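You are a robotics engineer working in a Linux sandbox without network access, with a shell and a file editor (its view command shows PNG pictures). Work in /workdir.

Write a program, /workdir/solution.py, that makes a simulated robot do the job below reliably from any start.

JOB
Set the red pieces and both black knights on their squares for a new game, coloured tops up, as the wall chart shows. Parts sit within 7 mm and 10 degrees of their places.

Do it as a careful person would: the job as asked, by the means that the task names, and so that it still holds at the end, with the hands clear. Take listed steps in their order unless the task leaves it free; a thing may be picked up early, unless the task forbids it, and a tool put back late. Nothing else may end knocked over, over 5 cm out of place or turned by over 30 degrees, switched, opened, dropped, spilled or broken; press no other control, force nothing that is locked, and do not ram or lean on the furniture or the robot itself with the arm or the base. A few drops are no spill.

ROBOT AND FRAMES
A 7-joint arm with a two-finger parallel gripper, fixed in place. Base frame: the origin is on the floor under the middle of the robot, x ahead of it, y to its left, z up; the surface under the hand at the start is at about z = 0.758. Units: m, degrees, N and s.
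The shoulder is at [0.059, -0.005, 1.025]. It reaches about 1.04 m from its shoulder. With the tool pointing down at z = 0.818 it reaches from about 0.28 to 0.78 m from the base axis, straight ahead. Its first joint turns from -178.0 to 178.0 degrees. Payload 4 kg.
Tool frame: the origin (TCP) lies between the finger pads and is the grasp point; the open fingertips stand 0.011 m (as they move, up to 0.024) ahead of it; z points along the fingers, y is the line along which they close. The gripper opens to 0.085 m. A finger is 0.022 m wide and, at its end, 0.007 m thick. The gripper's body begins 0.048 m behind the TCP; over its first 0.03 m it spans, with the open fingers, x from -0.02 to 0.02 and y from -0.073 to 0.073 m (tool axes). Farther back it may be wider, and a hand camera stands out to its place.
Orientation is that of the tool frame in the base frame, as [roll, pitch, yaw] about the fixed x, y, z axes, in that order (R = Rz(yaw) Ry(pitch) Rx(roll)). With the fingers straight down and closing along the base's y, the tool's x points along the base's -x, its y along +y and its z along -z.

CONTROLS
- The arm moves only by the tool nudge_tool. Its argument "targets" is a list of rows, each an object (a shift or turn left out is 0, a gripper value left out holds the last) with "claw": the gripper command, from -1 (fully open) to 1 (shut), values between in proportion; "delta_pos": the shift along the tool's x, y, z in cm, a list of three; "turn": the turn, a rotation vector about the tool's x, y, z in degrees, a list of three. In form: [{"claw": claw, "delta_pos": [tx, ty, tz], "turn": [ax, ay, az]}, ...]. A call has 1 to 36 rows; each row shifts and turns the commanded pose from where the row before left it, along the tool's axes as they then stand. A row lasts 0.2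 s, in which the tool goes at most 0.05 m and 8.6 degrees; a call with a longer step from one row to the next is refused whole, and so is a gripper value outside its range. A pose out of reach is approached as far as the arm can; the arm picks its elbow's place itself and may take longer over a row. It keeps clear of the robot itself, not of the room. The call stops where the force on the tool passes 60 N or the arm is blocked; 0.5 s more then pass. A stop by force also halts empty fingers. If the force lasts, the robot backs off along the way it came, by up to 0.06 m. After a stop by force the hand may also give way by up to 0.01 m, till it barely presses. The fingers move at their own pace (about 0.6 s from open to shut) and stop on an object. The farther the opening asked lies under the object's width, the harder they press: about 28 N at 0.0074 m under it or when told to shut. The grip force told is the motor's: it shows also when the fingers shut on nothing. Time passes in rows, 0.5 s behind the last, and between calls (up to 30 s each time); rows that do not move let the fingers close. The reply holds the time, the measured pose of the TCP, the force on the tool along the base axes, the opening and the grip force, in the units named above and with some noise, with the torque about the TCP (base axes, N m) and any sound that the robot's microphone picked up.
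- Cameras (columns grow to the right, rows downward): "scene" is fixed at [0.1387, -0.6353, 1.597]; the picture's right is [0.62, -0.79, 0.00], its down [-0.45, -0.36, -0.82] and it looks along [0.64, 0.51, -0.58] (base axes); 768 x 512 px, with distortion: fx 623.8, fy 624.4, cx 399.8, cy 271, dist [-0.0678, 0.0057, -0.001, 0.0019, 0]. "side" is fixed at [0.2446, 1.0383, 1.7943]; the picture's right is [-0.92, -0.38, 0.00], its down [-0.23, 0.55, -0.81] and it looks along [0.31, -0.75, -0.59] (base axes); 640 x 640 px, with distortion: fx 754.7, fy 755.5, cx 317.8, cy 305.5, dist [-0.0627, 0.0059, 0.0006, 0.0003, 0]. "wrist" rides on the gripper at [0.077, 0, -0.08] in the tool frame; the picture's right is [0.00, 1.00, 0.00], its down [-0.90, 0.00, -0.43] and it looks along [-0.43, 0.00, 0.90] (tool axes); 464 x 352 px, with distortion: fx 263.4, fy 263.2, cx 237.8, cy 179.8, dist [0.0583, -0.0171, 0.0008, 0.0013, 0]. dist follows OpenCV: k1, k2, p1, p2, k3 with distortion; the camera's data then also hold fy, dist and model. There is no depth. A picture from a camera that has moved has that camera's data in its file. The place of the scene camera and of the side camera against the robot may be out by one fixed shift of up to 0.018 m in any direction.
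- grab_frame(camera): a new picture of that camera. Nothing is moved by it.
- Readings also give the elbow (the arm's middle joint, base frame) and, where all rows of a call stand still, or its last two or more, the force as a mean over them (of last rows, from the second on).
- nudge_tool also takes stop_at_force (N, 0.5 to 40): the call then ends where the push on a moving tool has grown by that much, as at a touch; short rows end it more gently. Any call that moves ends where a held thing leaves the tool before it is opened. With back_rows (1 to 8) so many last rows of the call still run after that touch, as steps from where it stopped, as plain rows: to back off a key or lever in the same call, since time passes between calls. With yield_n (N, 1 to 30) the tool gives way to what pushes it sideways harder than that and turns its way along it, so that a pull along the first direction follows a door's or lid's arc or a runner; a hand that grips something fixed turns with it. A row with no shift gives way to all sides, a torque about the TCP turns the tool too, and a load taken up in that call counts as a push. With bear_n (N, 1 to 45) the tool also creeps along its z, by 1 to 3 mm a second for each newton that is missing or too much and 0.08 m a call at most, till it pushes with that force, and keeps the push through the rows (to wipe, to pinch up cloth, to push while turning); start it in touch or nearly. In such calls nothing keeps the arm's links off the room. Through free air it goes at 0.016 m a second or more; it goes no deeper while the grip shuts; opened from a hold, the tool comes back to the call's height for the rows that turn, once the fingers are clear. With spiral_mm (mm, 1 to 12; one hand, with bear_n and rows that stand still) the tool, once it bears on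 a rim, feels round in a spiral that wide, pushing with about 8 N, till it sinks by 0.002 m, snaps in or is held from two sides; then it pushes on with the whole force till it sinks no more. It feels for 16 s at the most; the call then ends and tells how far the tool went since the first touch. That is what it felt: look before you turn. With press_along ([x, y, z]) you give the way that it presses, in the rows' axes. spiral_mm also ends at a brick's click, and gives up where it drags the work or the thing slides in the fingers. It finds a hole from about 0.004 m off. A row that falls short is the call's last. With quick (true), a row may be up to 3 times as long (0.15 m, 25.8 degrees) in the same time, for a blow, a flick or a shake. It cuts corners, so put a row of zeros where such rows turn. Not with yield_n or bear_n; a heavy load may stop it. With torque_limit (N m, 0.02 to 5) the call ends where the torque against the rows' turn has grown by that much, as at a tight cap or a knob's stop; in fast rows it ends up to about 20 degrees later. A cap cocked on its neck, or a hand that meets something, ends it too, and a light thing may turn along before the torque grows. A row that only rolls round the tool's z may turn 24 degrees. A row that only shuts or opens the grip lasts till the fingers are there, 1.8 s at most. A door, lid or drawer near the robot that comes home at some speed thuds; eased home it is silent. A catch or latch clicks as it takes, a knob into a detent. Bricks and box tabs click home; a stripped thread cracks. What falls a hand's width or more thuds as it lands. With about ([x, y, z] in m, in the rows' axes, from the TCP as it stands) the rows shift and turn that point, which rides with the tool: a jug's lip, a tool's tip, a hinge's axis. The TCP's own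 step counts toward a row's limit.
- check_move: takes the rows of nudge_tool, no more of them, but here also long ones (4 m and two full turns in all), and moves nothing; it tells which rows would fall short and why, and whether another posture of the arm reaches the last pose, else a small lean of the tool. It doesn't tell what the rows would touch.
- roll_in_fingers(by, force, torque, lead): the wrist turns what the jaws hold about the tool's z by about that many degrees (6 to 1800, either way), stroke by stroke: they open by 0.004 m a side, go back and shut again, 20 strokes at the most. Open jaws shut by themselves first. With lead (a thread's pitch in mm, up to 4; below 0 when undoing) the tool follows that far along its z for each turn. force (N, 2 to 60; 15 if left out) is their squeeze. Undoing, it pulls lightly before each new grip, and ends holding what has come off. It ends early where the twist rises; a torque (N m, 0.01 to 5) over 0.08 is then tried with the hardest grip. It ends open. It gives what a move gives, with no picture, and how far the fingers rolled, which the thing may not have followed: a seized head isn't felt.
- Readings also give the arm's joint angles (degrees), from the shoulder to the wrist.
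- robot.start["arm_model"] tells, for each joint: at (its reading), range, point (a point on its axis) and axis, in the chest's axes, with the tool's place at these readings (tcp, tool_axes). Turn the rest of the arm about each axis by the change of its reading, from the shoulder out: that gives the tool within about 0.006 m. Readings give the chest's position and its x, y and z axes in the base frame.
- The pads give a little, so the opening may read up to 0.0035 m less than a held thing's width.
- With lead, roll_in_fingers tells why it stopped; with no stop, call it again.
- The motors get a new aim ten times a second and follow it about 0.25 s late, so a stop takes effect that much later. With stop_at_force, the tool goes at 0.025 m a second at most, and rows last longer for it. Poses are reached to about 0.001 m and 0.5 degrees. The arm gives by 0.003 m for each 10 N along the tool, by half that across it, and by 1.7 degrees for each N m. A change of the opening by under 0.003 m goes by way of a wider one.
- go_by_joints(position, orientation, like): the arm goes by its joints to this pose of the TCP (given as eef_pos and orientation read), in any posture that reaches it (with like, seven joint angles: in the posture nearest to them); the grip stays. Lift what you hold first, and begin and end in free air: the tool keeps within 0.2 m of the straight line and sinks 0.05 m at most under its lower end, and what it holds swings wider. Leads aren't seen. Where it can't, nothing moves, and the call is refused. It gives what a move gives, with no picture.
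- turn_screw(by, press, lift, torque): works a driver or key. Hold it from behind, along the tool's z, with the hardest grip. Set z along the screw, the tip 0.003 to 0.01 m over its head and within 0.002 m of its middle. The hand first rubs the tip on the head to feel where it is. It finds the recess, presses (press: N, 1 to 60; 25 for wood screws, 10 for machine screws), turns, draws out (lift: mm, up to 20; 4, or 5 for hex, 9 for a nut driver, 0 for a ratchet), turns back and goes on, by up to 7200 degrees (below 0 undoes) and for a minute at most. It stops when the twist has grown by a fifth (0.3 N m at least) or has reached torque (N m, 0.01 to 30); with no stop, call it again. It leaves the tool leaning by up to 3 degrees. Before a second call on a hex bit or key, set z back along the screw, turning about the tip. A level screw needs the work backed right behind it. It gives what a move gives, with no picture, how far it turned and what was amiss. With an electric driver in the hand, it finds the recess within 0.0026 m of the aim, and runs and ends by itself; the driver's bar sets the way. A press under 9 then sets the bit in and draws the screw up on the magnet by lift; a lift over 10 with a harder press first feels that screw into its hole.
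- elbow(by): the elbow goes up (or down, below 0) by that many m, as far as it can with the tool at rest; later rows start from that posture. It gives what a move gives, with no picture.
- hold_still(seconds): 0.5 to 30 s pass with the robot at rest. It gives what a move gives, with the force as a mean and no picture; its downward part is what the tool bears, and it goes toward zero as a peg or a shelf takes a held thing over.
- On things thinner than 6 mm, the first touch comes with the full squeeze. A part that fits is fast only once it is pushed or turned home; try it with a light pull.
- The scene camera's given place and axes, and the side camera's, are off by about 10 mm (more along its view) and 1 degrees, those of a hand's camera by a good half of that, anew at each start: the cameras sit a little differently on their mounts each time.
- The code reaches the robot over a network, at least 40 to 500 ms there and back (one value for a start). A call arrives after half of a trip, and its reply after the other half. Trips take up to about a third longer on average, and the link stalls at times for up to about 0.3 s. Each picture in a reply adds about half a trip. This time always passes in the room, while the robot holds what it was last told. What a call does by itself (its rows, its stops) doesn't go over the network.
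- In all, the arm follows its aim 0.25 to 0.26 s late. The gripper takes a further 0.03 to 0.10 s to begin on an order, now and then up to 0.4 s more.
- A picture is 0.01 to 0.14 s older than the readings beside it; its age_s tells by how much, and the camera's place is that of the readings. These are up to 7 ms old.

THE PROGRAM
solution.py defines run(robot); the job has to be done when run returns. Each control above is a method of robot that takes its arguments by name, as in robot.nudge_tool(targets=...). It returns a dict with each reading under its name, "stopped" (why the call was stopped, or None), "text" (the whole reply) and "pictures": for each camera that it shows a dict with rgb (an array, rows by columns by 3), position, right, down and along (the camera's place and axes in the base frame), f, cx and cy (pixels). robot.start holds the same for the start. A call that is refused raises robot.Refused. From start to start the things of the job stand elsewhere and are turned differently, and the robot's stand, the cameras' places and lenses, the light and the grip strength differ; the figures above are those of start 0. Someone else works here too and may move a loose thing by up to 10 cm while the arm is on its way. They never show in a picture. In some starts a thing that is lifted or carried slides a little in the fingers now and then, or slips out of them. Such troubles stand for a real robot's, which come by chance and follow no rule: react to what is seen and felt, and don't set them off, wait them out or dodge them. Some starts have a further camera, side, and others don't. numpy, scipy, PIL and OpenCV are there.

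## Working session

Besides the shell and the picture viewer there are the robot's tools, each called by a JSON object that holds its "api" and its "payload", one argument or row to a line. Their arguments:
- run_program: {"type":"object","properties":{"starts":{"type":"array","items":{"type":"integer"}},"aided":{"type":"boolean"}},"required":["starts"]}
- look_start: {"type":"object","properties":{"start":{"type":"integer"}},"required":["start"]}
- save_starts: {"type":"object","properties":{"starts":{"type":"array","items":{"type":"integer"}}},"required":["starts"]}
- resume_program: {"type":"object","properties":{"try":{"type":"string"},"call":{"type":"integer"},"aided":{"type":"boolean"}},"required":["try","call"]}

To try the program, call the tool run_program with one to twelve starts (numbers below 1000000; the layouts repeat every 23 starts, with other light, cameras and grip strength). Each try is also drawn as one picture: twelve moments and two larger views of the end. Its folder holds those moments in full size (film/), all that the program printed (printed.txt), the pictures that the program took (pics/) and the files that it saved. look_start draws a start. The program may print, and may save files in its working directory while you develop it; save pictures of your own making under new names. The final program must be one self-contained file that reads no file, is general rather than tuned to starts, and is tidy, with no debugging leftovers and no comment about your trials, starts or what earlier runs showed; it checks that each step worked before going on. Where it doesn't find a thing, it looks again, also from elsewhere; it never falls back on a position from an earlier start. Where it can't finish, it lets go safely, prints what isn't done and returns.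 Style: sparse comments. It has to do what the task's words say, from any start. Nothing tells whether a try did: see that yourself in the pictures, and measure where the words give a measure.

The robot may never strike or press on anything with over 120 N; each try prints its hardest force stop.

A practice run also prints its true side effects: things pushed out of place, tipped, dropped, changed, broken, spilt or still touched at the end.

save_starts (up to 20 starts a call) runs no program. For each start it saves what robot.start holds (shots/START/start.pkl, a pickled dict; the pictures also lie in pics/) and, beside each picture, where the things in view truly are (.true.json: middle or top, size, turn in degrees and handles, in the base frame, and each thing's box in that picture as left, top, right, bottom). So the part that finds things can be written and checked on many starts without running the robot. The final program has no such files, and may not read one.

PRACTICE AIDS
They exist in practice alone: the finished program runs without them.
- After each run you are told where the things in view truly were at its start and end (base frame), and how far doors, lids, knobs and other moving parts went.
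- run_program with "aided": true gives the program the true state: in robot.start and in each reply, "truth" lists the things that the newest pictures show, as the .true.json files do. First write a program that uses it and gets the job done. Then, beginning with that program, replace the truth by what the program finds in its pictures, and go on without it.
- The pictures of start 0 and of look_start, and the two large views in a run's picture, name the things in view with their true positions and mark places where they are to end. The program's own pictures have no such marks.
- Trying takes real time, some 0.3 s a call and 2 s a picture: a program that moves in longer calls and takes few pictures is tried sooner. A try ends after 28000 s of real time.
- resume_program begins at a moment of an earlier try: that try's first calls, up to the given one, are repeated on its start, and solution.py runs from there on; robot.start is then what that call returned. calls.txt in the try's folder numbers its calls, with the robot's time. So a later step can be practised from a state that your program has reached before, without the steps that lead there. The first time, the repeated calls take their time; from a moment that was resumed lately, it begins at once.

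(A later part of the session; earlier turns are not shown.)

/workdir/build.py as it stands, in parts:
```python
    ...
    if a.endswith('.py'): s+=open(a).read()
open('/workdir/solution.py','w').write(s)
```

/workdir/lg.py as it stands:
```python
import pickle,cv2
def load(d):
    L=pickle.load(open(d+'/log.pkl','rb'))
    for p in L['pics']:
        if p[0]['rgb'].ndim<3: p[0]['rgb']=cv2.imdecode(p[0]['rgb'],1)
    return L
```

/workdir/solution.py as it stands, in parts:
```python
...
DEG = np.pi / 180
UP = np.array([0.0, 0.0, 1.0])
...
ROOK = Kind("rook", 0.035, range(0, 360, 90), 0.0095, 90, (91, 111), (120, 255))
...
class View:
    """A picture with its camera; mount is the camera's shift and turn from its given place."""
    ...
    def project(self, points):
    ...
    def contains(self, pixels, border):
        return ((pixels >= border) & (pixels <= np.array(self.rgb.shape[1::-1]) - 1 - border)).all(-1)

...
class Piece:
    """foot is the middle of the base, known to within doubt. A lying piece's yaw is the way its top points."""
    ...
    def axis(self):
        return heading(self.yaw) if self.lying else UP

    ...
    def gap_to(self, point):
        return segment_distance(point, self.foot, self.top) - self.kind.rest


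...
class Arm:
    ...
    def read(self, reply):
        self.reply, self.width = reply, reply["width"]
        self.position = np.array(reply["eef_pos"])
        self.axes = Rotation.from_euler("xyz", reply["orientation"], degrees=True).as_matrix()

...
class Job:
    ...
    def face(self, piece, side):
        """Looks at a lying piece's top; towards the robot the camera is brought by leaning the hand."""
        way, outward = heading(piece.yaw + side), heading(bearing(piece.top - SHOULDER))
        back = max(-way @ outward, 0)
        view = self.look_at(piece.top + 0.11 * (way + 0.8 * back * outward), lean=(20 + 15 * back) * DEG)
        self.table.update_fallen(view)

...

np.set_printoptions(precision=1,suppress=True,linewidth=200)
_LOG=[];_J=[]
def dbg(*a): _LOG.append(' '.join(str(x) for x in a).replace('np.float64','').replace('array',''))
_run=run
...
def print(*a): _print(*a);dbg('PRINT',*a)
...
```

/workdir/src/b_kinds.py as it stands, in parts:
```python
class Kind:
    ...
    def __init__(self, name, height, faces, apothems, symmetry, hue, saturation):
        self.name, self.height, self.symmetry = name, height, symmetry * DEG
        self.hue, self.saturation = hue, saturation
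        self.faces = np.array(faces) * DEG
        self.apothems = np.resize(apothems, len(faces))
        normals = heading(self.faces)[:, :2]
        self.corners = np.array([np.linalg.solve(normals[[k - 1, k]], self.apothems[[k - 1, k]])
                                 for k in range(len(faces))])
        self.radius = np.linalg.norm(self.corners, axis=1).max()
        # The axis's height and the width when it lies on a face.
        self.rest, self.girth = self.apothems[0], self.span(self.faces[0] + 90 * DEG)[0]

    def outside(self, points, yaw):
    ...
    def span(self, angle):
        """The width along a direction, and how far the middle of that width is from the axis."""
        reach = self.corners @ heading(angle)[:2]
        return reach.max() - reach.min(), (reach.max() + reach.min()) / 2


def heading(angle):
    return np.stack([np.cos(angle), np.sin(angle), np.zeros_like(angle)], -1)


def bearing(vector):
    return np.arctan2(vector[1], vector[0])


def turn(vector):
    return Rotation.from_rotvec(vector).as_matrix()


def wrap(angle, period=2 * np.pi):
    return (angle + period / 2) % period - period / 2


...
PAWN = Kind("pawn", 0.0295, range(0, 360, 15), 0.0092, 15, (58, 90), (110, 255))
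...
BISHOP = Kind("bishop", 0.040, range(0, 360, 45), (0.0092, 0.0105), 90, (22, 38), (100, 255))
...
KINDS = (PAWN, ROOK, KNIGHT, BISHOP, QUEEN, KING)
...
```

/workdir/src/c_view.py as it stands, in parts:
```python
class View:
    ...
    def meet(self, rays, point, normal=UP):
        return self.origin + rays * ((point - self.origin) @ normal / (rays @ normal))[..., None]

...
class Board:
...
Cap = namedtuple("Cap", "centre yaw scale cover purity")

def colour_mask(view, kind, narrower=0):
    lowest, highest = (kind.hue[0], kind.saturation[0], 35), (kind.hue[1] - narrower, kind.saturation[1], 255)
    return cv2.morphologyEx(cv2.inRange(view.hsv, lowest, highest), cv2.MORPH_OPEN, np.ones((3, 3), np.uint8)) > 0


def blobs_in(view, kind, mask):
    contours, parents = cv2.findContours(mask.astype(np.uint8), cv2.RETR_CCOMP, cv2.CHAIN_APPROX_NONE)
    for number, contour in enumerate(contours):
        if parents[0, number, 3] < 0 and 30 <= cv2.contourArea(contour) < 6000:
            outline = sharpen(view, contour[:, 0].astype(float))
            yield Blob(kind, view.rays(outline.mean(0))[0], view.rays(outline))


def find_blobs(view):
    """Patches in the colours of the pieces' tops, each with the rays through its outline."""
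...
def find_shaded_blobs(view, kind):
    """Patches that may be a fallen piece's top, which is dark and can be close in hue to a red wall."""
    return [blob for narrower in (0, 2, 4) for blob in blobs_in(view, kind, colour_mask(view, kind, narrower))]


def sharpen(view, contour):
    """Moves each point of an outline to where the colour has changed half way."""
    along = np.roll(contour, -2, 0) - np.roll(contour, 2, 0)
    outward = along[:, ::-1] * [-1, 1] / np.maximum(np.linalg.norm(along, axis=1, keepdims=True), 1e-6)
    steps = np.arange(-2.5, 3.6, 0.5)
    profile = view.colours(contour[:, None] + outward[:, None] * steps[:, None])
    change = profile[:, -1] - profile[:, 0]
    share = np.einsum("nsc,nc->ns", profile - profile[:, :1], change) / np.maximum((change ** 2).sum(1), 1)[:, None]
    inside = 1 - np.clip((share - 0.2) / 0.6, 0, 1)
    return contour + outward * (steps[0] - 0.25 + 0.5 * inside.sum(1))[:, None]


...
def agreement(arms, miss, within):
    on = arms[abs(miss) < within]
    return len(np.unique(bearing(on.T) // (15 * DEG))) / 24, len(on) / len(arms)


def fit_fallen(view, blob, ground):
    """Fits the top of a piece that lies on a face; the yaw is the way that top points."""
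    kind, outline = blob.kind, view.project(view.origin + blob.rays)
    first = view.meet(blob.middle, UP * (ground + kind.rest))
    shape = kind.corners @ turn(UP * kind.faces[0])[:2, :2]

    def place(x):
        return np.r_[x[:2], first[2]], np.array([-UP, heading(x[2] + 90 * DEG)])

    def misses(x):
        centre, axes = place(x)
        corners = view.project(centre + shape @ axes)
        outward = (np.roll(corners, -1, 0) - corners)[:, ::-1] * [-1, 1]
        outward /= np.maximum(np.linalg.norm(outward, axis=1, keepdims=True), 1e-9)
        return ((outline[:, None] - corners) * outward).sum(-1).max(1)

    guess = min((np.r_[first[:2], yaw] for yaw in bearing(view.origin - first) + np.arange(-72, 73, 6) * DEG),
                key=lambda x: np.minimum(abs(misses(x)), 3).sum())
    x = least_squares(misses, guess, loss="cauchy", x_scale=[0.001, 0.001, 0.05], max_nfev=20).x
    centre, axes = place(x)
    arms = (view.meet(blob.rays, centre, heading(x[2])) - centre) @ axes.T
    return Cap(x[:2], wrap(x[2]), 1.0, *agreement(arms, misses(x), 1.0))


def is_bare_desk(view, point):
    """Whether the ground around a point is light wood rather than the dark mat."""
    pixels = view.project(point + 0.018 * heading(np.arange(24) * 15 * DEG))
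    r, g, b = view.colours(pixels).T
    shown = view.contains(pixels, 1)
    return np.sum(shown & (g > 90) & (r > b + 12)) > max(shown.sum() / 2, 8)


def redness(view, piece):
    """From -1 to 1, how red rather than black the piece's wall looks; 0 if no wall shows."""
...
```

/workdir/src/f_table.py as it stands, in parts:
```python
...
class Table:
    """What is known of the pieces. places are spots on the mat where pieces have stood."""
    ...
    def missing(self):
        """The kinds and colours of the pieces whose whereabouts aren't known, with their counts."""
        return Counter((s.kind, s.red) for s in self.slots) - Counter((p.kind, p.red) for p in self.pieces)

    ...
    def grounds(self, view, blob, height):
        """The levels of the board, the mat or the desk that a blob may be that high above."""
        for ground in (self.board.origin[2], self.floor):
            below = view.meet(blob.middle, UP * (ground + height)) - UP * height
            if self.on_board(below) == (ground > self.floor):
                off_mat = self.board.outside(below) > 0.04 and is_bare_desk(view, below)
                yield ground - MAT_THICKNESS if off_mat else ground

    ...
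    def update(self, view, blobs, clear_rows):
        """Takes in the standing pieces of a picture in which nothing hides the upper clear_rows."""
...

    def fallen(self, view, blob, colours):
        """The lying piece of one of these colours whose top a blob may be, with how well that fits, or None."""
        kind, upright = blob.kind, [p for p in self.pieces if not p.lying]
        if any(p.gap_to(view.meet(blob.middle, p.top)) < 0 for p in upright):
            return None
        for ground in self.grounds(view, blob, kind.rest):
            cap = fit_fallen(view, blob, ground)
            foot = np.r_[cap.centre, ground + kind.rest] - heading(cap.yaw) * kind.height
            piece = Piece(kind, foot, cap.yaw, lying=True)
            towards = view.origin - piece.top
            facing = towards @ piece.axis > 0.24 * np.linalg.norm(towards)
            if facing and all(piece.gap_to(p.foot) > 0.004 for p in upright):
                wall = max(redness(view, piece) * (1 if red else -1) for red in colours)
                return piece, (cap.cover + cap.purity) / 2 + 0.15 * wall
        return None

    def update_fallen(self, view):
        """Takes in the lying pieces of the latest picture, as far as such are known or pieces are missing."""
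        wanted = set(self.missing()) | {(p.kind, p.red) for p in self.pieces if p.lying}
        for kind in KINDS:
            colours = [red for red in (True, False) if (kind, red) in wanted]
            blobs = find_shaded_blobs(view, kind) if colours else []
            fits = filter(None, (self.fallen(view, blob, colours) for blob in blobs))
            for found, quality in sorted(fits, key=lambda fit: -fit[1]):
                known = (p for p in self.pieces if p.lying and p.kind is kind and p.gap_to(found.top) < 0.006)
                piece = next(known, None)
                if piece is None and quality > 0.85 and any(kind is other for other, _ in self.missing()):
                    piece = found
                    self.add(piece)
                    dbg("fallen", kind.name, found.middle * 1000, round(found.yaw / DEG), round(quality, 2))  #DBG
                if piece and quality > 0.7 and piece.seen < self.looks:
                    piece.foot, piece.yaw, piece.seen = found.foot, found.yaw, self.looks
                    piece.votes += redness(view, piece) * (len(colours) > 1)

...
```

```bash
cd /workdir && grep -v "   rows.*j \[.*\]  $" runs/020_start909/dbg.txt | grep -v "   pic" | awk '/^search/{n++; if(n>3) next} !/^search/{n=0} {print}' | cut -c1-210 | head -90
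```

```text
survey 31 [('rook', True, 1)]
search [ 465.2 -205.   757.8] [('rook', True, 1)]
search [ 465.2 -105.   757.8] [('rook', True, 1)]
search [465.2  -5.  757.8] [('rook', True, 1)]
fallen rook [433.9 127.4 749.3] 94 0.97
== raise rook 1022.0
  plan [435.8 110.2 749.3] score 1.2 depth 0.002 lean -30 yaw 95>60 gaps 0.007 0.007 goal [731.  -62.  757.8] 60 False 60
  gripped 0.0184 of 0.019 33.3
   rows 35 miss [-88.9  63.3  -0.7] [  5.7 -55.5  -9.5] w 0.0092 j [-16.0, 46.0, -23.4, 74.7, 14.5, 60.8, 63.2] stopped in row 23: the held thing left the tool; the commanded pose is now the measured one 
PRINT fallen rook: stopped in row 23: the held thing left the tool; the commanded pose is now the measured one
search [632.8 -11.8 757.8] [('rook', True, 1)]
search [742.8 -11.8 757.8] [('rook', True, 1)]
search [687.8  83.5 757.8] [('rook', True, 1)]
== A8 1193.7
  plan [531.7 -28.4 757.8] score 10.0 depth 0.008 lean 10 yaw -26>0 gaps 0.005 0.002 goal [797.1  98.  776.8] 0 False 10
  hover shift [ 0.3 -0.1  0. ] -0.1 True
  gripped 0.0189 of 0.019 33.5
   rows 25 miss [ 0.5 -0.9  9.2] [-0.1 -0.3 -0.3] w 0.0189 j [7.7, 65.1, -1.2, 37.5, 2.8, 67.9, -8.6] stopped in row 20: the force on the tool changed by as much as was asked; the commanded pose now lies on the
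  touch dz 1.2
  down [-1.6 -0.3] 0.982 1.0
   rows 15 miss [-0.4 -0.   9. ] [0.1 0.  0.3] w 0.0189 j [7.6, 65.0, -1.3, 37.9, 2.6, 67.3, -9.0] stopped in row 9: the force on the tool changed by as much as was asked; the commanded pose now lies on the row
  touch dz 1.0
  down [-0.1 -0.6] 0.981 1.0
  after [ 0.1 -1.5  0. ] -0.8 True
== C7 1235.3
  plan [735.9 126.7 776.8] score 2.7 depth 0.021 lean 10 yaw -48>-45 gaps 0.005 0.0025 goal [741.  127.9 776.8] 0 False 10
  hover shift [-0.2  0.   0. ] 0.4 True
  gripped 0.0184 of 0.0184 32.4
   rows 25 miss [-0.4 -0.2  8.5] [-0.2 -0.1 -0.1] w 0.0184 j [20.4, 61.0, 14.4, 51.1, -4.4, 63.7, -56.9] stopped in row 19: the force on the tool changed by as much as was asked; the commanded pose now lies on 
  touch dz 0.5
  down [-0.8 -0.2] 1.003 0.96
  after [-0.8 -0.8  0. ] 5.8 True
== D7 1267.1
  plan [ 718.  -129.3  757.8] score 1.1 depth 0.020 lean 0 yaw -8>-30 gaps 0.005 0.0025 goal [713.  127.8 776.8] 0 False 0
  hover shift [ 0.6 -0.2  0. ] 0.3 True
  gripped 0.0184 of 0.0184 32.5
   rows 25 miss [ 0.2 -0.1  9.6] [ 0.2 -0.2 -0. ] w 0.0184 j [12.3, 61.3, 4.2, 48.2, -4.2, 70.6, -38.8] stopped in row 20: the force on the tool changed by as much as was asked; the commanded pose now lies on t
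  touch dz 1.6
  down [-2.1  0.3] 1.019 0.96
   rows 15 miss [ 0.1 -0.2  9.6] [ 0.1  0.3 -0. ] w 0.0184 j [12.5, 61.4, 4.5, 48.0, -4.0, 70.4, -38.9] stopped in row 10: the force on the tool changed by as much as was asked; the commanded pose now lies on t
  touch dz 1.6
  down [ 0.4 -1.2] 1.007 1.0
  after [ 1.4 -0.7  0. ] 4.7 True
== D8 1309.1
  plan [ 542.7 -155.1  757.8] score 1.5 depth 0.015 lean 10 yaw -19>30 gaps 0.005 0.003 goal [713.1  99.8 776.8] 0 False 10
  hover shift [0.4 0.3 0. ] 0.1 True
  gripped 0.018 of 0.0184 35.0
   rows 25 miss [-0.  -0.5  9.2] [ 0.3 -0.  -0.1] w 0.018 j [0.4, 52.1, -12.4, 67.1, 7.1, 52.5, 19.0] stopped in row 19: the force on the tool changed by as much as was asked; the commanded pose now lies on the
  touch dz 1.2
  down [-1.2 -0.2] 0.993 0.96
  after [-0.8 -0.7  0. ] 0.1 True
== E7 1342.3
  plan [699.9 157.  776.8] score 0.2 depth 0.020 lean 10 yaw -31>0 gaps 0.005 0.003 goal [685.  127.8 776.8] 0 False 10
  hover shift [0.1 0.  0. ] 6.7 True
  gripped 0.0182 of 0.0184 32.0
   rows 26 miss [ 0.5 -0.1  7. ] [-0.   0.1  0.1] w 0.0182 j [12.9, 50.3, 0.6, 74.6, 2.3, 45.3, -14.0] stopped in row 22: the force on the tool changed by as much as was asked; the commanded pose now lies on th
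  touch dz -1.0
  down [ 0.1 -0.1] 0.991 1.0
  after [-0.4 -0.9  0. ] 5.4 True
== E8 1374.6
  plan [646.8 -30.2 757.8] score 0.3 depth 0.017 lean 10 yaw 12>0 gaps 0.005 0.003 goal [685.1  99.8 776.8] 0 False 10
  hover shift [0.4 0.1 0. ] -0.2 True
  gripped 0.0192 of 0.019 33.8
   rows 26 miss [ 0.4 -0.7  9.3] [-0.2 -0.   0.1] w 0.0192 j [9.7, 47.6, -0.3, 74.7, 2.9, 48.0, -11.7] stopped in row 19: the force on the tool changed by as much as was asked; the commanded pose now lies on th
  touch dz 1.3
  down [-0.6 -0.9] 1.006 1.0
  after [-0.3 -1.1  0. ] -1.7 True
== F8 1407.6
  plan [465.1 -40.6 739.8] score 0.1 depth 0.020 lean 5 yaw 1>0 gaps 0.005 0.003 goal [657.1  99.7 776.8] 0 False 5
  hover shift [0.2 0.1 0. ] 0.6 True
  gripped 0.0186 of 0.0184 33.5
   rows 27 miss [-0.9  0.2 10.7] [ 0.  -0.1 -0.1] w 0.0186 j [9.2, 48.3, -1.3, 75.1, 2.2, 51.7, -11.1] stopped in row 18: the force on the tool changed by as much as was asked; the commanded pose now lies on th
  touch dz 2.7
  down [-2.   0.2] 0.996 1.0
   rows 16 miss [ 1.4  0.3 10.7] [ 0.  -0.1 -0.1] w 0.0186 j [9.1, 48.7, -1.2, 74.3, 2.2, 52.2, -11.0] stopped in row 9: the force on the tool changed by as much as was asked; the commanded pose now lies on the
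  touch dz 2.7
  down [1.  0.2] 0.985 1.0
  after [ 1.3 -0.   0. ] -0.3 True
== F7 1450.2
  plan [ 665.1 -150.   757.8] score 1.8 depth 0.021 lean 10 yaw -8>-45 gaps 0.005 0.003 goal [657.  127.7 776.8] 0 False 10
  hover shift [ 0.5 -0.1  0. ] -5.9 True
  gripped 0.0184 of 0.0184 35.8
   rows 27 miss [-0.3 -0.3  9.8] [ 0.  -0.  -0.2] w 0.0184 j [25.1, 50.0, 14.9, 75.9, -3.4, 50.1, -58.5] stopped in row 19: the force on the tool changed by as much as was asked; the commanded pose now lies on 
  touch dz 1.8
  down [-0.2 -1.3] 1.0 1.0
  after [-0.1 -1.8  0. ] 4.2 True
== G8 1484.7
  plan [592.5  24.  757.8] score 0.7 depth 0.020 lean 10 yaw -6>18 gaps 0.005 0.003 goal [629.1  99.7 776.8] 0 False 10
  hover shift [0.4 0.1 0. ] 0.1 True
  gripped 0.0193 of 0.0197 32.3
```

View /workdir/runs/020_start909/film.png

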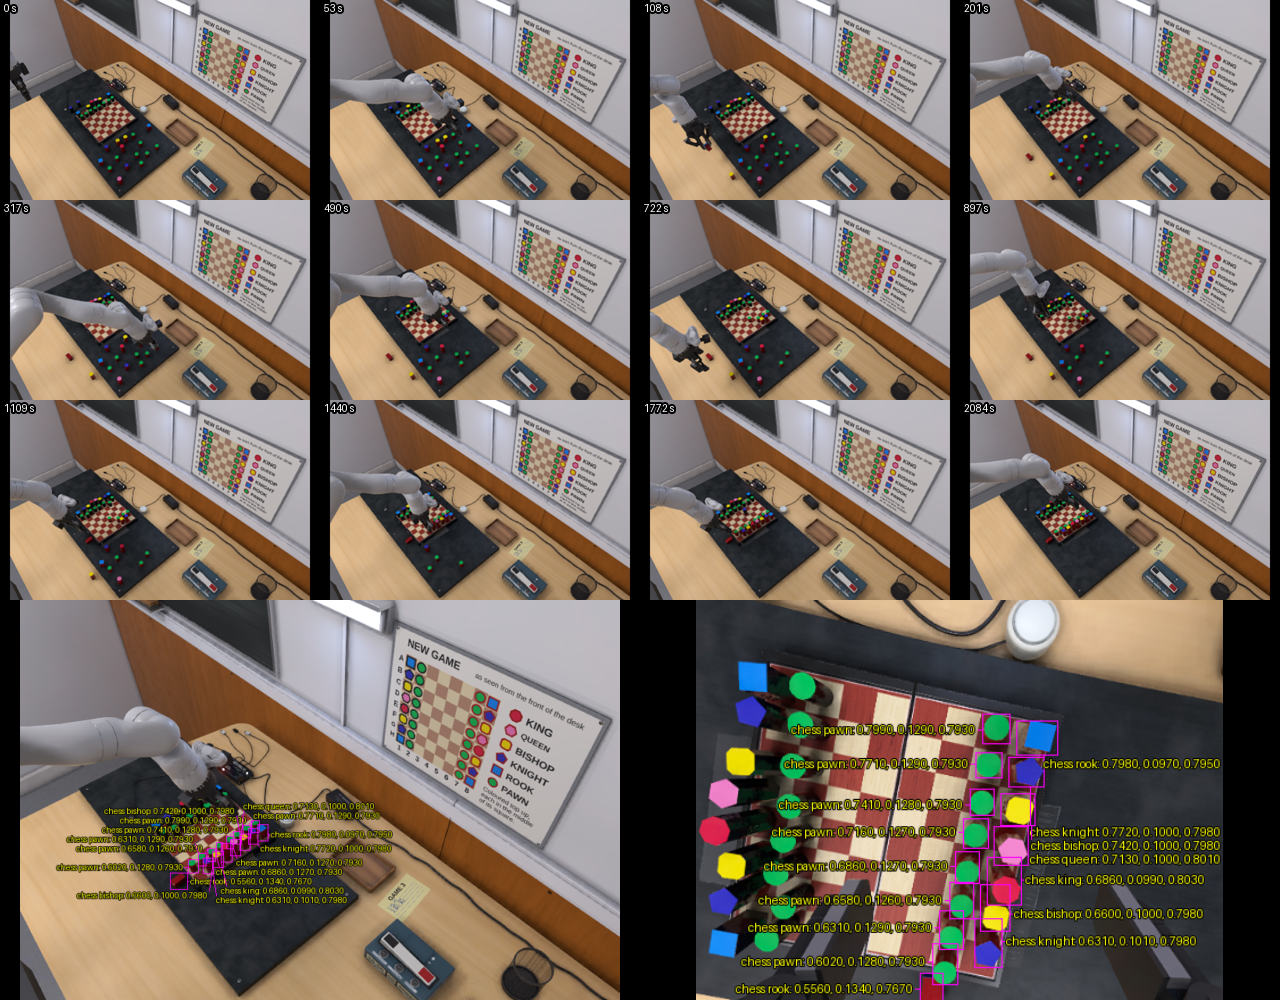

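```bash
cd /workdir && python3 - <<'E'
import lg,numpy as np,cv2,sys
src=open('solution.py').read().split('\n\nnp.set_printoptions')[0]
exec(src)
L=lg.load('runs/020_start909')
P=np.array([0.556,0.134,0.767]);ims=[]
for k,(p,r,q,h) in enumerate(L['pics']):
    v=View(p,L['mount']);px=v.project(P)
    if v.contains(px,30) and k>10:
        x,y=px.astype(int);im=cv2.resize(p['rgb'][y-30:y+30,x-30:x+30,::-1],None,fx=3,fy=3,interpolation=cv2.INTER_CUBIC)
        cv2.putText(im,str(k),(5,18),0,0.6,(255,255,255),2);ims.append(im)
print(len(ims));ims=ims[:40]
while len(ims)%8: ims.append(ims[0]*0)
cv2.imwrite('v/a.png',np.vstack([np.hstack(ims[i:i+8]) for i in range(0,len(ims),8)]))
E
```

```text
60
```

View /workdir/v/a.png

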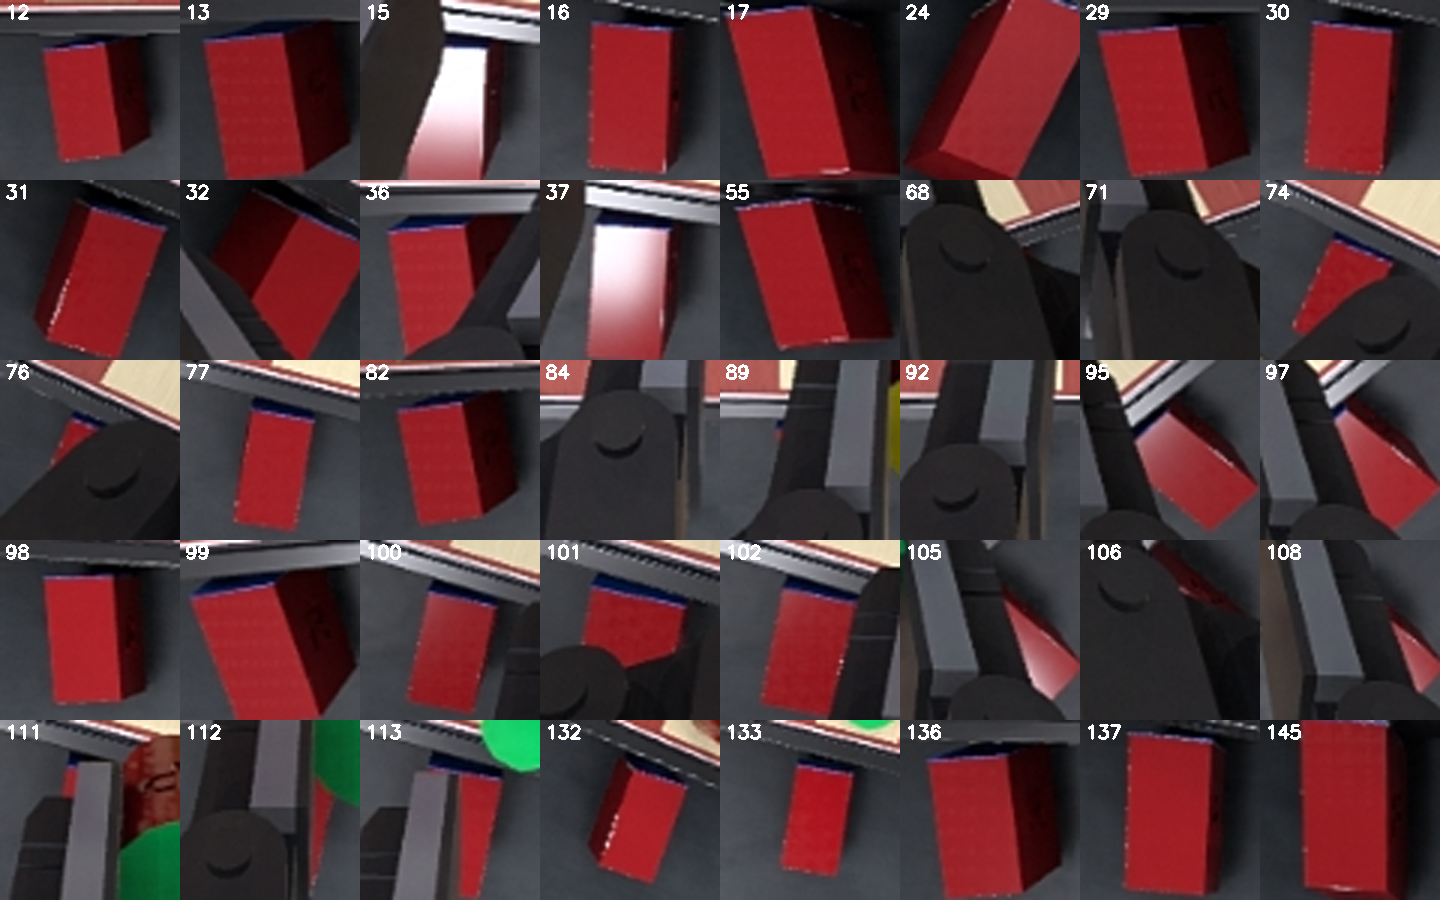

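```bash
cd /workdir && cp -r src src_bak1 && python3 - <<'E'
def sub(f,a,b):
    s=open(f).read(); assert s.count(a)==1,(f,a); open(f,'w').write(s.replace(a,b))
sub('src/b_kinds.py','''        # The axis's height and the width when it lies on a face.
        self.rest, self.girth = self.apothems[0], self.span(self.faces[0] + 90 * DEG)[0]
''','''        # When it lies on a face: the axis's height, the width, and the corners downward and sideways from the axis.
        self.rest, self.girth = self.apothems[0], self.span(self.faces[0] + 90 * DEG)[0]
        self.section = self.corners @ turn(UP * self.faces[0])[:2, :2]
''')
s=open('src/c_view.py').read()
a=s.index('def fit_fallen');b=s.index('def is_bare_desk')
s=s[:a]+'''def outside_hull(pixels, points):
    """How far pixels lie outside the convex hull of some points."""
    corners = points[cv2.convexHull(np.float32(points), returnPoints=False)[:, 0]]
    outward = (np.roll(corners, -1, 0) - corners)[:, ::-1] * [1, -1]
    outward /= np.maximum(np.linalg.norm(outward, axis=1, keepdims=True), 1e-9)
    return ((pixels[:, None] - corners) * outward).sum(-1).max(1)


def rim(kind, centre, yaw):
    """The corners of one end of a lying piece."""
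    return centre + kind.section @ np.array([-UP, heading(yaw + 90 * DEG)])


def fit_lying(view, blob, ground, yaws, lengths):
    """Fits the hull of rims at some lengths along a lying piece; gives its centre and yaw and the outline's misses."""
    outline = view.project(view.origin + blob.rays)
    first = view.meet(blob.middle, UP * (ground + blob.kind.rest))

    def misses(x):
        rims = [rim(blob.kind, np.r_[x[:2], first[2]] + length * heading(x[2]), x[2]) for length in lengths]
        return outside_hull(outline, view.project(np.concatenate(rims)))

    guess = min((np.r_[first[:2], yaw] for yaw in bearing(view.origin - first) + yaws),
                key=lambda x: np.minimum(abs(misses(x)), 3).sum())
    x = least_squares(misses, guess, loss="cauchy", x_scale=[0.001, 0.001, 0.05], max_nfev=20).x
    return np.r_[x[:2], first[2]], x[2], misses(x)


def fit_fallen_top(view, blob, ground):
    """Fits the top of a lying piece; the yaw is the way that top points. None if it doesn't face the camera."""
    centre, yaw, misses = fit_lying(view, blob, ground, np.arange(-72, 73, 6) * DEG, [0.0])
    towards = view.origin - centre
    if towards @ heading(yaw) < 0.24 * np.linalg.norm(towards):
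        return None
    arms = (view.meet(blob.rays, centre, heading(yaw)) - centre) @ np.array([UP, heading(yaw + 90 * DEG)]).T
    return Cap(centre[:2], wrap(yaw), 1.0, *agreement(arms, misses, 1.0))


def fit_fallen_wall(view, blob, ground):
    """Fits the wall of a lying piece, whose top is where a streak of its colour shows. None if there is none."""
    kind, half = blob.kind, blob.kind.height / 2
    centre, yaw, misses = fit_lying(view, blob, ground, np.arange(0, 180, 10) * DEG, [-half, half])
    tinted = np.argwhere(colour_mask(view, kind, narrower=4, grain=1))[:, ::-1]
    ahead, behind = (np.sum(outside_hull(tinted, view.project(rim(kind, centre + end * heading(yaw), yaw))) < 2)
                     for end in (half, -half))
    if max(ahead, behind) < 4 * min(ahead, behind) + 6:
        return None
    yaw = wrap(yaw + np.pi * (behind > ahead))
    arms = view.meet(blob.rays, centre) - centre
    return Cap((centre + half * heading(yaw))[:2], yaw, 1.0, *agreement(arms, misses, 1.5))


'''+s[b:]
open('src/c_view.py','w').write(s)
sub('src/c_view.py','''def colour_mask(view, kind, narrower=0):''','''def colour_mask(view, kind, narrower=0, grain=3):''')
sub('src/c_view.py','''    return cv2.morphologyEx(cv2.inRange(view.hsv, lowest, highest), cv2.MORPH_OPEN, np.ones((3, 3), np.uint8)) > 0
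''','''    return without_specks(cv2.inRange(view.hsv, lowest, highest), grain)
''')
sub('src/c_view.py','''def colour_mask(''','''def without_specks(mask, grain):
    return cv2.morphologyEx(mask.astype(np.uint8), cv2.MORPH_OPEN, np.ones((grain, grain), np.uint8)) > 0


def colour_mask(''')
sub('src/c_view.py','''def sharpen(''','''def find_red_walls(view, kind):
    """Patches that may be a fallen red piece's wall, which is of a purer red than the board's squares."""
    hue, saturation, brightness = np.moveaxis(view.hsv, -1, 0)
    mask = ((hue < 5) | (hue > 172)) & (saturation > 175) & (brightness > 22)
    return [blob for blob in blobs_in(view, kind, without_specks(mask, 3)) if len(blob.rays) > 60]


def sharpen(''')
s=open('src/f_table.py').read()
a=s.index('    def fallen(self');b=s.index('            for found, quality in')
s=s[:a]+'''    def fallen(self, view, blob, fit, colours):
        """The lying piece of one of these colours that a blob may belong to, with how well that fits, or None."""
        kind, upright = blob.kind, [p for p in self.pieces if not p.lying]
        if any(p.gap_to(view.meet(blob.middle, point)) < 0 for p in upright for point in (p.top, p.middle)):
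            return None
        for ground in self.grounds(view, blob, kind.rest):
            cap = fit(view, blob, ground)
            if cap is None:
                continue
            piece = Piece(kind, np.r_[cap.centre, ground + kind.rest] - heading(cap.yaw) * kind.height, cap.yaw, True)
            if all(piece.gap_to(p.foot) > 0.004 for p in upright):
                wall = max(redness(view, piece) * (1 if red else -1) for red in colours)
                return piece, (cap.cover + cap.purity) / 2 + 0.15 * wall
        return None

    def update_fallen(self, view):
        """Takes in the lying pieces of the latest picture, as far as such are known or pieces are missing."""
        wanted = set(self.missing()) | {(p.kind, p.red) for p in self.pieces if p.lying}
        for kind in KINDS:
            colours = [red for red in (True, False) if (kind, red) in wanted]
            clues = [(blob, fit_fallen_top) for blob in find_shaded_blobs(view, kind)] if colours else []
            clues += [(blob, fit_fallen_wall) for blob in find_red_walls(view, kind)] if True in colours else []
            fits = filter(None, (self.fallen(view, blob, fit, colours) for blob, fit in clues))
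'''+s[b:]
open('src/f_table.py','w').write(s)
E
python3 build.py && cat t11.py && cat > t15.py <<'E'
import lg,numpy as np,cv2,sys,time
src=open('solution.py').read().split('\n\nnp.set_printoptions')[0]
def dbg(*a): pass
exec(src)
np.set_printoptions(precision=1,suppress=True,linewidth=200)
d=sys.argv[1];a,b=int(sys.argv[2]),int(sys.argv[3]);kinds=[k for k in KINDS if k.name in sys.argv[4:]] or KINDS
L=lg.load(d);T=Table(Board(*L['board']));t0=time.time();n=0
for k,(p,r,q,h) in enumerate(L['pics']):
    if h or k>b or (k<8 and 'start909' not in d and '016' not in d): continue
    v=View(p,L['mount']);T.update(v,find_blobs(v),235)
    if k<a: continue
    n+=1
    for kind in kinds:
        for nm,fit,blobs in (('top ',fit_fallen_top,find_shaded_blobs(v,kind)),('wall',fit_fallen_wall,find_red_walls(v,kind))):
            fs=sorted(filter(None,(T.fallen(v,bl,fit,[True]) for bl in blobs)),key=lambda f:-f[1]);seen=[]
            for pc,qu in fs:
                if qu>0.7 and not any(np.linalg.norm(pc.middle-m)<0.01 for m in seen):
                    seen.append(pc.middle);print(k,nm,kind.name,pc.middle*1000,round(pc.yaw/DEG),round(qu,2))
print((time.time()-t0)/n)
E
python3 t15.py runs/020_start909 12 150 rook; python3 t15.py runs/019_start909 140 200 pawn
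```

```text
import pickle,sys,cv2,numpy as np,time
import solution
from solution import *
L=pickle.load(open('runs/013_start3/log.pkl','rb'));T=Table(Board(*L['board']))
for k,(p,r,q,h) in enumerate(L['pics']):
    v=View(p,L['mount']);rows=v.project(np.array(r['eef_pos'])+Pose(*q).axes@[FINGER_HALF,0,TIP])[1]-8
    T.update(v,find_blobs(v),rows)
    if k>=14: T.update_fallen(v)
print('\n'.join(solution._LOG));print(T.missing())
pickle.dump(([(p.kind.name,p.foot,p.yaw,p.lying,p.votes) for p in T.pieces],T.places,L['board']),open('state13.pkl','wb'))
0.09411371311294699
146 wall pawn [570.7 -41.7 767. ] -29 0.98
154 top  pawn [571.1 -43.8 767. ] -28 1.05
155 top  pawn [572.  -42.8 767. ] -27 1.04
160 wall pawn [826.9  21.4 767. ] 64 0.97
189 wall pawn [826.4  20.5 767. ] 64 0.97
190 top  pawn [828.3  24.2 767. ] 64 0.72
196 wall pawn [826.6  20.5 767. ] 64 0.88
199 wall pawn [827.   21.5 767. ] 64 0.97
0.17116723855336508
```

```bash
cd /workdir && cat > t16.py <<'E'
import lg,numpy as np,cv2,sys,time
src=open('solution.py').read().split('\n\nnp.set_printoptions')[0]
def dbg(*a): pass
exec(src)
np.set_printoptions(precision=1,suppress=True,linewidth=200)
L=lg.load('runs/020_start909');T=Table(Board(*L['board']));P=np.array([0.556,0.134,0.767]);ims=[]
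for k in (12,13,16,29,30,31,77,82,98,100,132,133):
    v=View(L['pics'][k][0],L['mount']);px=v.project(P);x,y=px.astype(int)
    im=cv2.resize(v.rgb[y-35:y+35,x-35:x+35,::-1],None,fx=5,fy=5,interpolation=cv2.INTER_NEAREST)
    for yy,xx in np.argwhere(colour_mask(v,ROOK,4,1)[y-35:y+35,x-35:x+35]): cv2.circle(im,(int(xx*5+2),int(yy*5+2)),1,(0,255,255),-1)
    for bl in find_red_walls(v,ROOK):
        if np.linalg.norm(v.meet(bl.middle,P)-P)<0.015:
            o=v.project(v.origin+bl.rays)
            for q in o: cv2.circle(im,tuple(int(a) for a in (q-[x-35,y-35]+0.5)*5),1,(0,255,0),-1)
            c,yaw,m=fit_lying(v,bl,T.floor,np.arange(0,180,10)*DEG,[-0.0175,0.0175])
            print(k,list(T.grounds(v,bl,0.0095)),c*1000,round(yaw/DEG),np.mean(abs(m)<1.5),fit_fallen_wall(v,bl,T.floor))
    ims.append(im)
cv2.imwrite('v/a.png',np.vstack([np.hstack(ims[i:i+4]) for i in range(0,12,4)]))
E
python3 t16.py
```

```text
12 [np.float64(0.7578213)] [555.4 131.7 767.3] 6 0.8559322033898306 None
13 [np.float64(0.7578213)] [555.8 131.8 767.3] 8 0.7032258064516129 None
16 [np.float64(0.7578213)] [555.2 132.4 767.3] 5 0.7007299270072993 None
29 [np.float64(0.7578213)] [555.3 131.8 767.3] 5 0.9874213836477987 None
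30 [np.float64(0.7578213)] [555.  133.  767.3] 6 0.6691176470588235 None
31 [np.float64(0.7578213)] [555.  133.3 767.3] 185 0.7636363636363637 None
77 [np.float64(0.7578213)] [546.2 131.9 767.3] 187 0.84 None
82 [np.float64(0.7578213)] [555.9 131.6 767.3] 6 0.7903225806451613 None
98 [np.float64(0.7578213)] [555.2 132.5 767.3] 6 1.0 None
100 [np.float64(0.7578213)] [544.2 132.1 767.3] 1 0.6 None
132 [np.float64(0.7578213)] [554.1 130.7 767.3] 199 0.44 None
133 [np.float64(0.7578213)] [553.3 132.6 767.3] 5 0.8494623655913979 None
```

View /workdir/v/a.png

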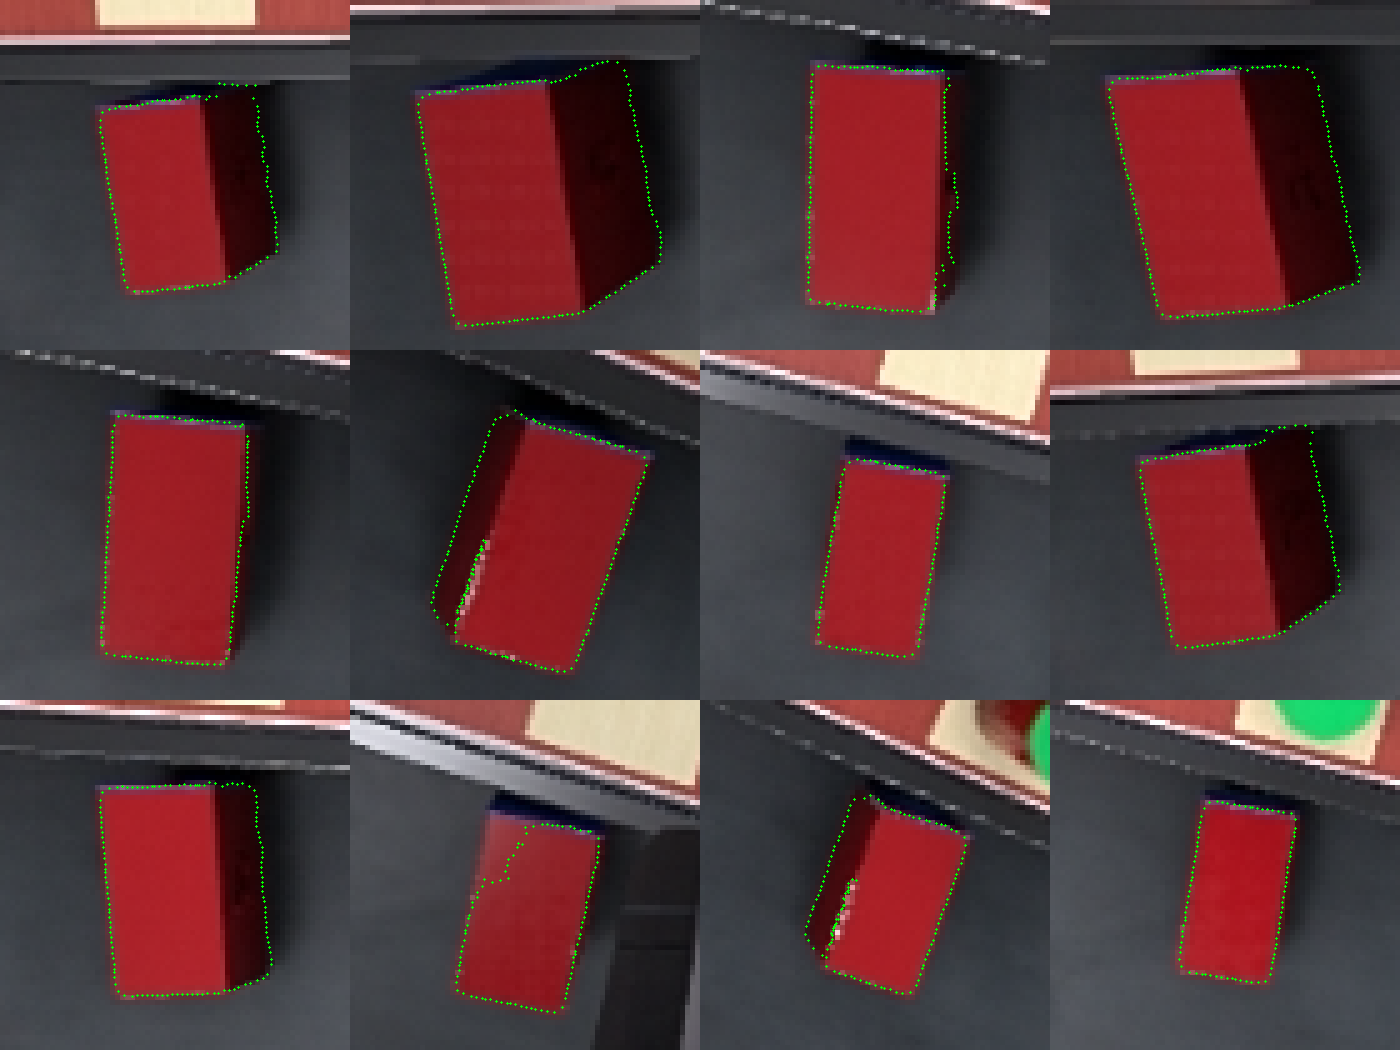

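```bash
cd /workdir && python3 - <<'E'
def sub(f,a,b):
    s=open(f).read(); assert s.count(a)==1,(f,a); open(f,'w').write(s.replace(a,b))
s=open('src/c_view.py').read()
a=s.index('def fit_fallen_top');b=s.index('def is_bare_desk')
s=s[:a]+'''def facing(view, point, yaw):
    """The sine of the angle by which the camera is in front of an upright face."""
    towards = view.origin - point
    return towards @ heading(yaw) / np.linalg.norm(towards)


def fit_fallen_top(view, blob, ground):
    """Fits the top of a lying piece; the yaw is the way that top points. None if it is seen too obliquely."""
    centre, yaw, misses = fit_lying(view, blob, ground, np.arange(-72, 73, 6) * DEG, [0.0])
    if facing(view, centre, yaw) < 0.24:
        return None
    arms = (view.meet(blob.rays, centre, heading(yaw)) - centre) @ np.array([UP, heading(yaw + 90 * DEG)]).T
    return Cap(centre[:2], wrap(yaw), 1.0, *agreement(arms, misses, 1.0))


def fit_fallen_body(view, blob, ground):
    """Fits a lying piece from above; its top is the end with a streak of colour. None if that isn't plain."""
    kind, half = blob.kind, blob.kind.height / 2
    centre, yaw, misses = fit_lying(view, blob, ground, np.arange(0, 180, 10) * DEG, [-half, half])
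    across = np.linspace(-0.005, 0.005, 9)[:, None] * heading(yaw + 90 * DEG) + UP * kind.rest
    along = np.linspace(half - 0.004, half + 0.004, 17)[:, None, None] * heading(yaw)
    ahead, behind = (np.median(tint(view.colours(view.project(centre + across + end)), kind).max(0))
                     for end in (along, -along))
    yaw = wrap(yaw + np.pi * (behind > ahead))
    top = centre + half * heading(yaw)
    if abs(ahead - behind) < 0.08 or facing(view, top, yaw) > 0.3:
        return None
    return Cap(top[:2], yaw, 1.0, *agreement(view.meet(blob.rays, centre) - centre, misses, 1.5))


'''+s[b:]
a=s.index('def find_red_walls');b=s.index('def sharpen')
s=s[:a]+'''def tint(colours, kind):
    """How much of a kind's top colour is mixed into colours that are otherwise red or grey."""
    green, blue = colours[..., 1] * 1.0, colours[..., 2] * 1.0
    return (blue - green) / (blue + green + 20) * (-1 if kind in (PAWN, BISHOP) else 1)


def find_red_bodies(view, kind):
    """Patches that may be a whole fallen red piece, whose wall is of a purer red than the board's squares."""
    hue, saturation, brightness = np.moveaxis(view.hsv, -1, 0)
    wall = without_specks(((hue < 5) | (hue > 172)) & (saturation > 175) & (brightness > 22))
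    top = (tint(view.rgb, kind) > 0.22) & (cv2.dilate(np.uint8(wall), np.ones((13, 13), np.uint8)) > 0)
    mask = cv2.morphologyEx(np.uint8(wall | top), cv2.MORPH_CLOSE, np.ones((5, 5), np.uint8))
    return [blob for blob in blobs_in(view, kind, mask) if len(blob.rays) > 60]


'''+s[b:]
open('src/c_view.py','w').write(s)
sub('src/c_view.py','def without_specks(mask, grain):','def without_specks(mask):')
sub('src/c_view.py','np.ones((grain, grain), np.uint8)','np.ones((3, 3), np.uint8)')
sub('src/c_view.py','narrower=0, grain=3','narrower=0')
sub('src/c_view.py','highest), grain)','highest))')
sub('src/f_table.py','(blob, fit_fallen_wall) for blob in find_red_walls','(blob, fit_fallen_body) for blob in find_red_bodies')
E
sed -i 's/fit_fallen_wall/fit_fallen_body/g;s/find_red_walls/find_red_bodies/g' t15.py t16.py; python3 build.py; python3 t15.py runs/020_start909 12 150 rook; python3 t15.py runs/019_start909 140 200 pawn
```

```text
12 wall rook [555.6 131.7 767.3] 6 1.05
13 wall rook [556.  131.4 767.3] 5 0.99
16 wall rook [555.2 133.8 767.3] 12 0.84
17 wall rook [554.8 132.1 767.3] 4 0.96
24 wall rook [555.3 133.5 767.3] 4 1.12
29 wall rook [555.3 131.8 767.3] 6 1.12
30 wall rook [555.  133.  767.3] 5 0.82
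31 wall rook [555.1 133.4 767.3] 5 1.11
55 wall rook [555.3 131.7 767.3] 4 1.13
82 wall rook [555.9 131.6 767.3] 6 1.07
98 wall rook [555.2 132.5 767.3] 6 1.14
103 wall rook [555.3 131.5 767.3] 5 1.14
132 wall rook [555.8 133.2 767.3] 5 1.06
133 wall rook [555.6 132.8 767.3] 5 1.02
136 wall rook [555.8 132.  767.3] 5 1.08
137 wall rook [555.3 132.7 767.3] 6 0.96
145 wall rook [555.3 132.7 767.3] 6 0.92
146 wall rook [555.4 133.3 767.3] 5 0.87
147 wall rook [555.8 133.4 767.3] 6 1.12
0.1071315948094163
145 wall pawn [571.7 -42.5 767. ] -29 1.1
146 wall pawn [571.2 -42.  767. ] -29 1.14
154 top  pawn [571.1 -43.8 767. ] -28 1.05
154 wall pawn [571.3 -43.6 767. ] -28 0.86
155 top  pawn [572.  -42.8 767. ] -27 1.04
160 wall pawn [827.2  22.1 767. ] 64 0.99
187 wall pawn [827.5  23.1 767. ] 65 1.15
189 wall pawn [828.2  24.1 767. ] 64 1.12
190 top  pawn [828.3  24.2 767. ] 64 0.72
196 wall pawn [828.   23.7 767. ] 58 0.81
199 wall pawn [828.2  23.9 767. ] 64 0.99
0.19222662448883057
```

```bash
cd /workdir && ls runs | tr '\n' ' '; echo; (python3 t15.py runs/013_start3 8 80 | grep -v "^[0-9]* top" | awk '$NF>0.8 || NF==1' | sort -k3,3 -k1,1n | head -90) & (python3 t15.py runs/018_start808 8 110 | awk '$NF>0.8 || NF==1' > /tmp/o2.txt); wait; echo ---; cat /tmp/o2.txt; python3 -c "
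import pickle,numpy as np
for p in pickle.load(open('state13.pkl','rb'))[0]:
    if p[3]: print(p[0],np.round(p[1]*1000),round(np.degrees(p[2])),p[4])"
```

```text
003_start0 004_start0 005_start18 005_start2 005_start21 005_start22 005_start37 005_start9 006_start0 007_start0 008_start0 008_start1 008_start3 009_start0 009_start1 009_start2 009_start4 010_start3 011_start3 012_start3 013_start3 014_start5 014_start6 014_start7 014_start8 015_start3 016_start3 017_start10 017_start11 017_start12 017_start13 017_start14 017_start15 017_start16 017_start17 018_start101 018_start19 018_start20 018_start202 018_start303 018_start404 018_start505 018_start606 018_start707 018_start808 019_start909 020_start909 
0.6491800679100884
15 wall bishop [738.9 187.6 786.4] 143 1.11
16 wall bishop [738.9 186.8 786.4] 143 1.15
19 wall bishop [646.9  56.4 786.4] -38 0.83
14 wall king [658.2 165.  786.7] -31 0.95
14 wall knight [662.8 162.  786. ] -33 0.95
14 wall pawn [664.1 161.6 786.4] 149 0.89
15 wall pawn [734.9 191.  786.4] 143 0.94
16 wall pawn [661.3 157.8 786.4] 148 0.83
14 wall queen [660.4 164.  786.4] -33 0.81
26 wall queen [618.4 320.2 767.4] -107 1.0
---
10 wall rook [539.  -87.1 767.5] -104 1.0
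10 wall knight [538.2 -88.2 766.8] -106 0.9
0.3413614621238103
rook [651. 168. 787.] -31 0.25
pawn [727. 102. 786.] 101 0.25
knight [602. 384. 767.] -37 -0.25
bishop [754. 175. 786.] 142 0.25
king [624.  75. 787.] -38 0.25
```

```bash
cd /workdir && cat > t17.py <<'E'
import lg,numpy as np,cv2,sys
src=open('solution.py').read().split('\n\nnp.set_printoptions')[0]
exec(src)
ims=[];cache={}
for a in sys.argv[1:]:
    d,k,x,y,z=a.split(',');L=cache.setdefault(d,None) or lg.load('runs/'+d);cache[d]=L
    v=View(L['pics'][int(k)][0],L['mount']);px=v.project(np.array([x,y,z],float)/1000)
    im=v.rgb[:,:,::-1].copy();cv2.circle(im,tuple(int(c) for c in px),35,(255,255,0),1);cv2.putText(im,k,(5,18),0,0.6,(255,255,255),2);ims.append(im)
while len(ims)%3 and len(ims)>3: ims.append(ims[0]*0)
cv2.imwrite('v/a.png',np.vstack([np.hstack(ims[i:i+3]) for i in range(0,len(ims),3)]))
E
python3 t17.py 018_start808,10,539,-87,767 013_start3,26,618,320,767 013_start3,14,660,164,786 013_start3,15,739,187,786 013_start3,19,647,56,786 013_start3,16,661,158,786
```

```text
(no output)
```

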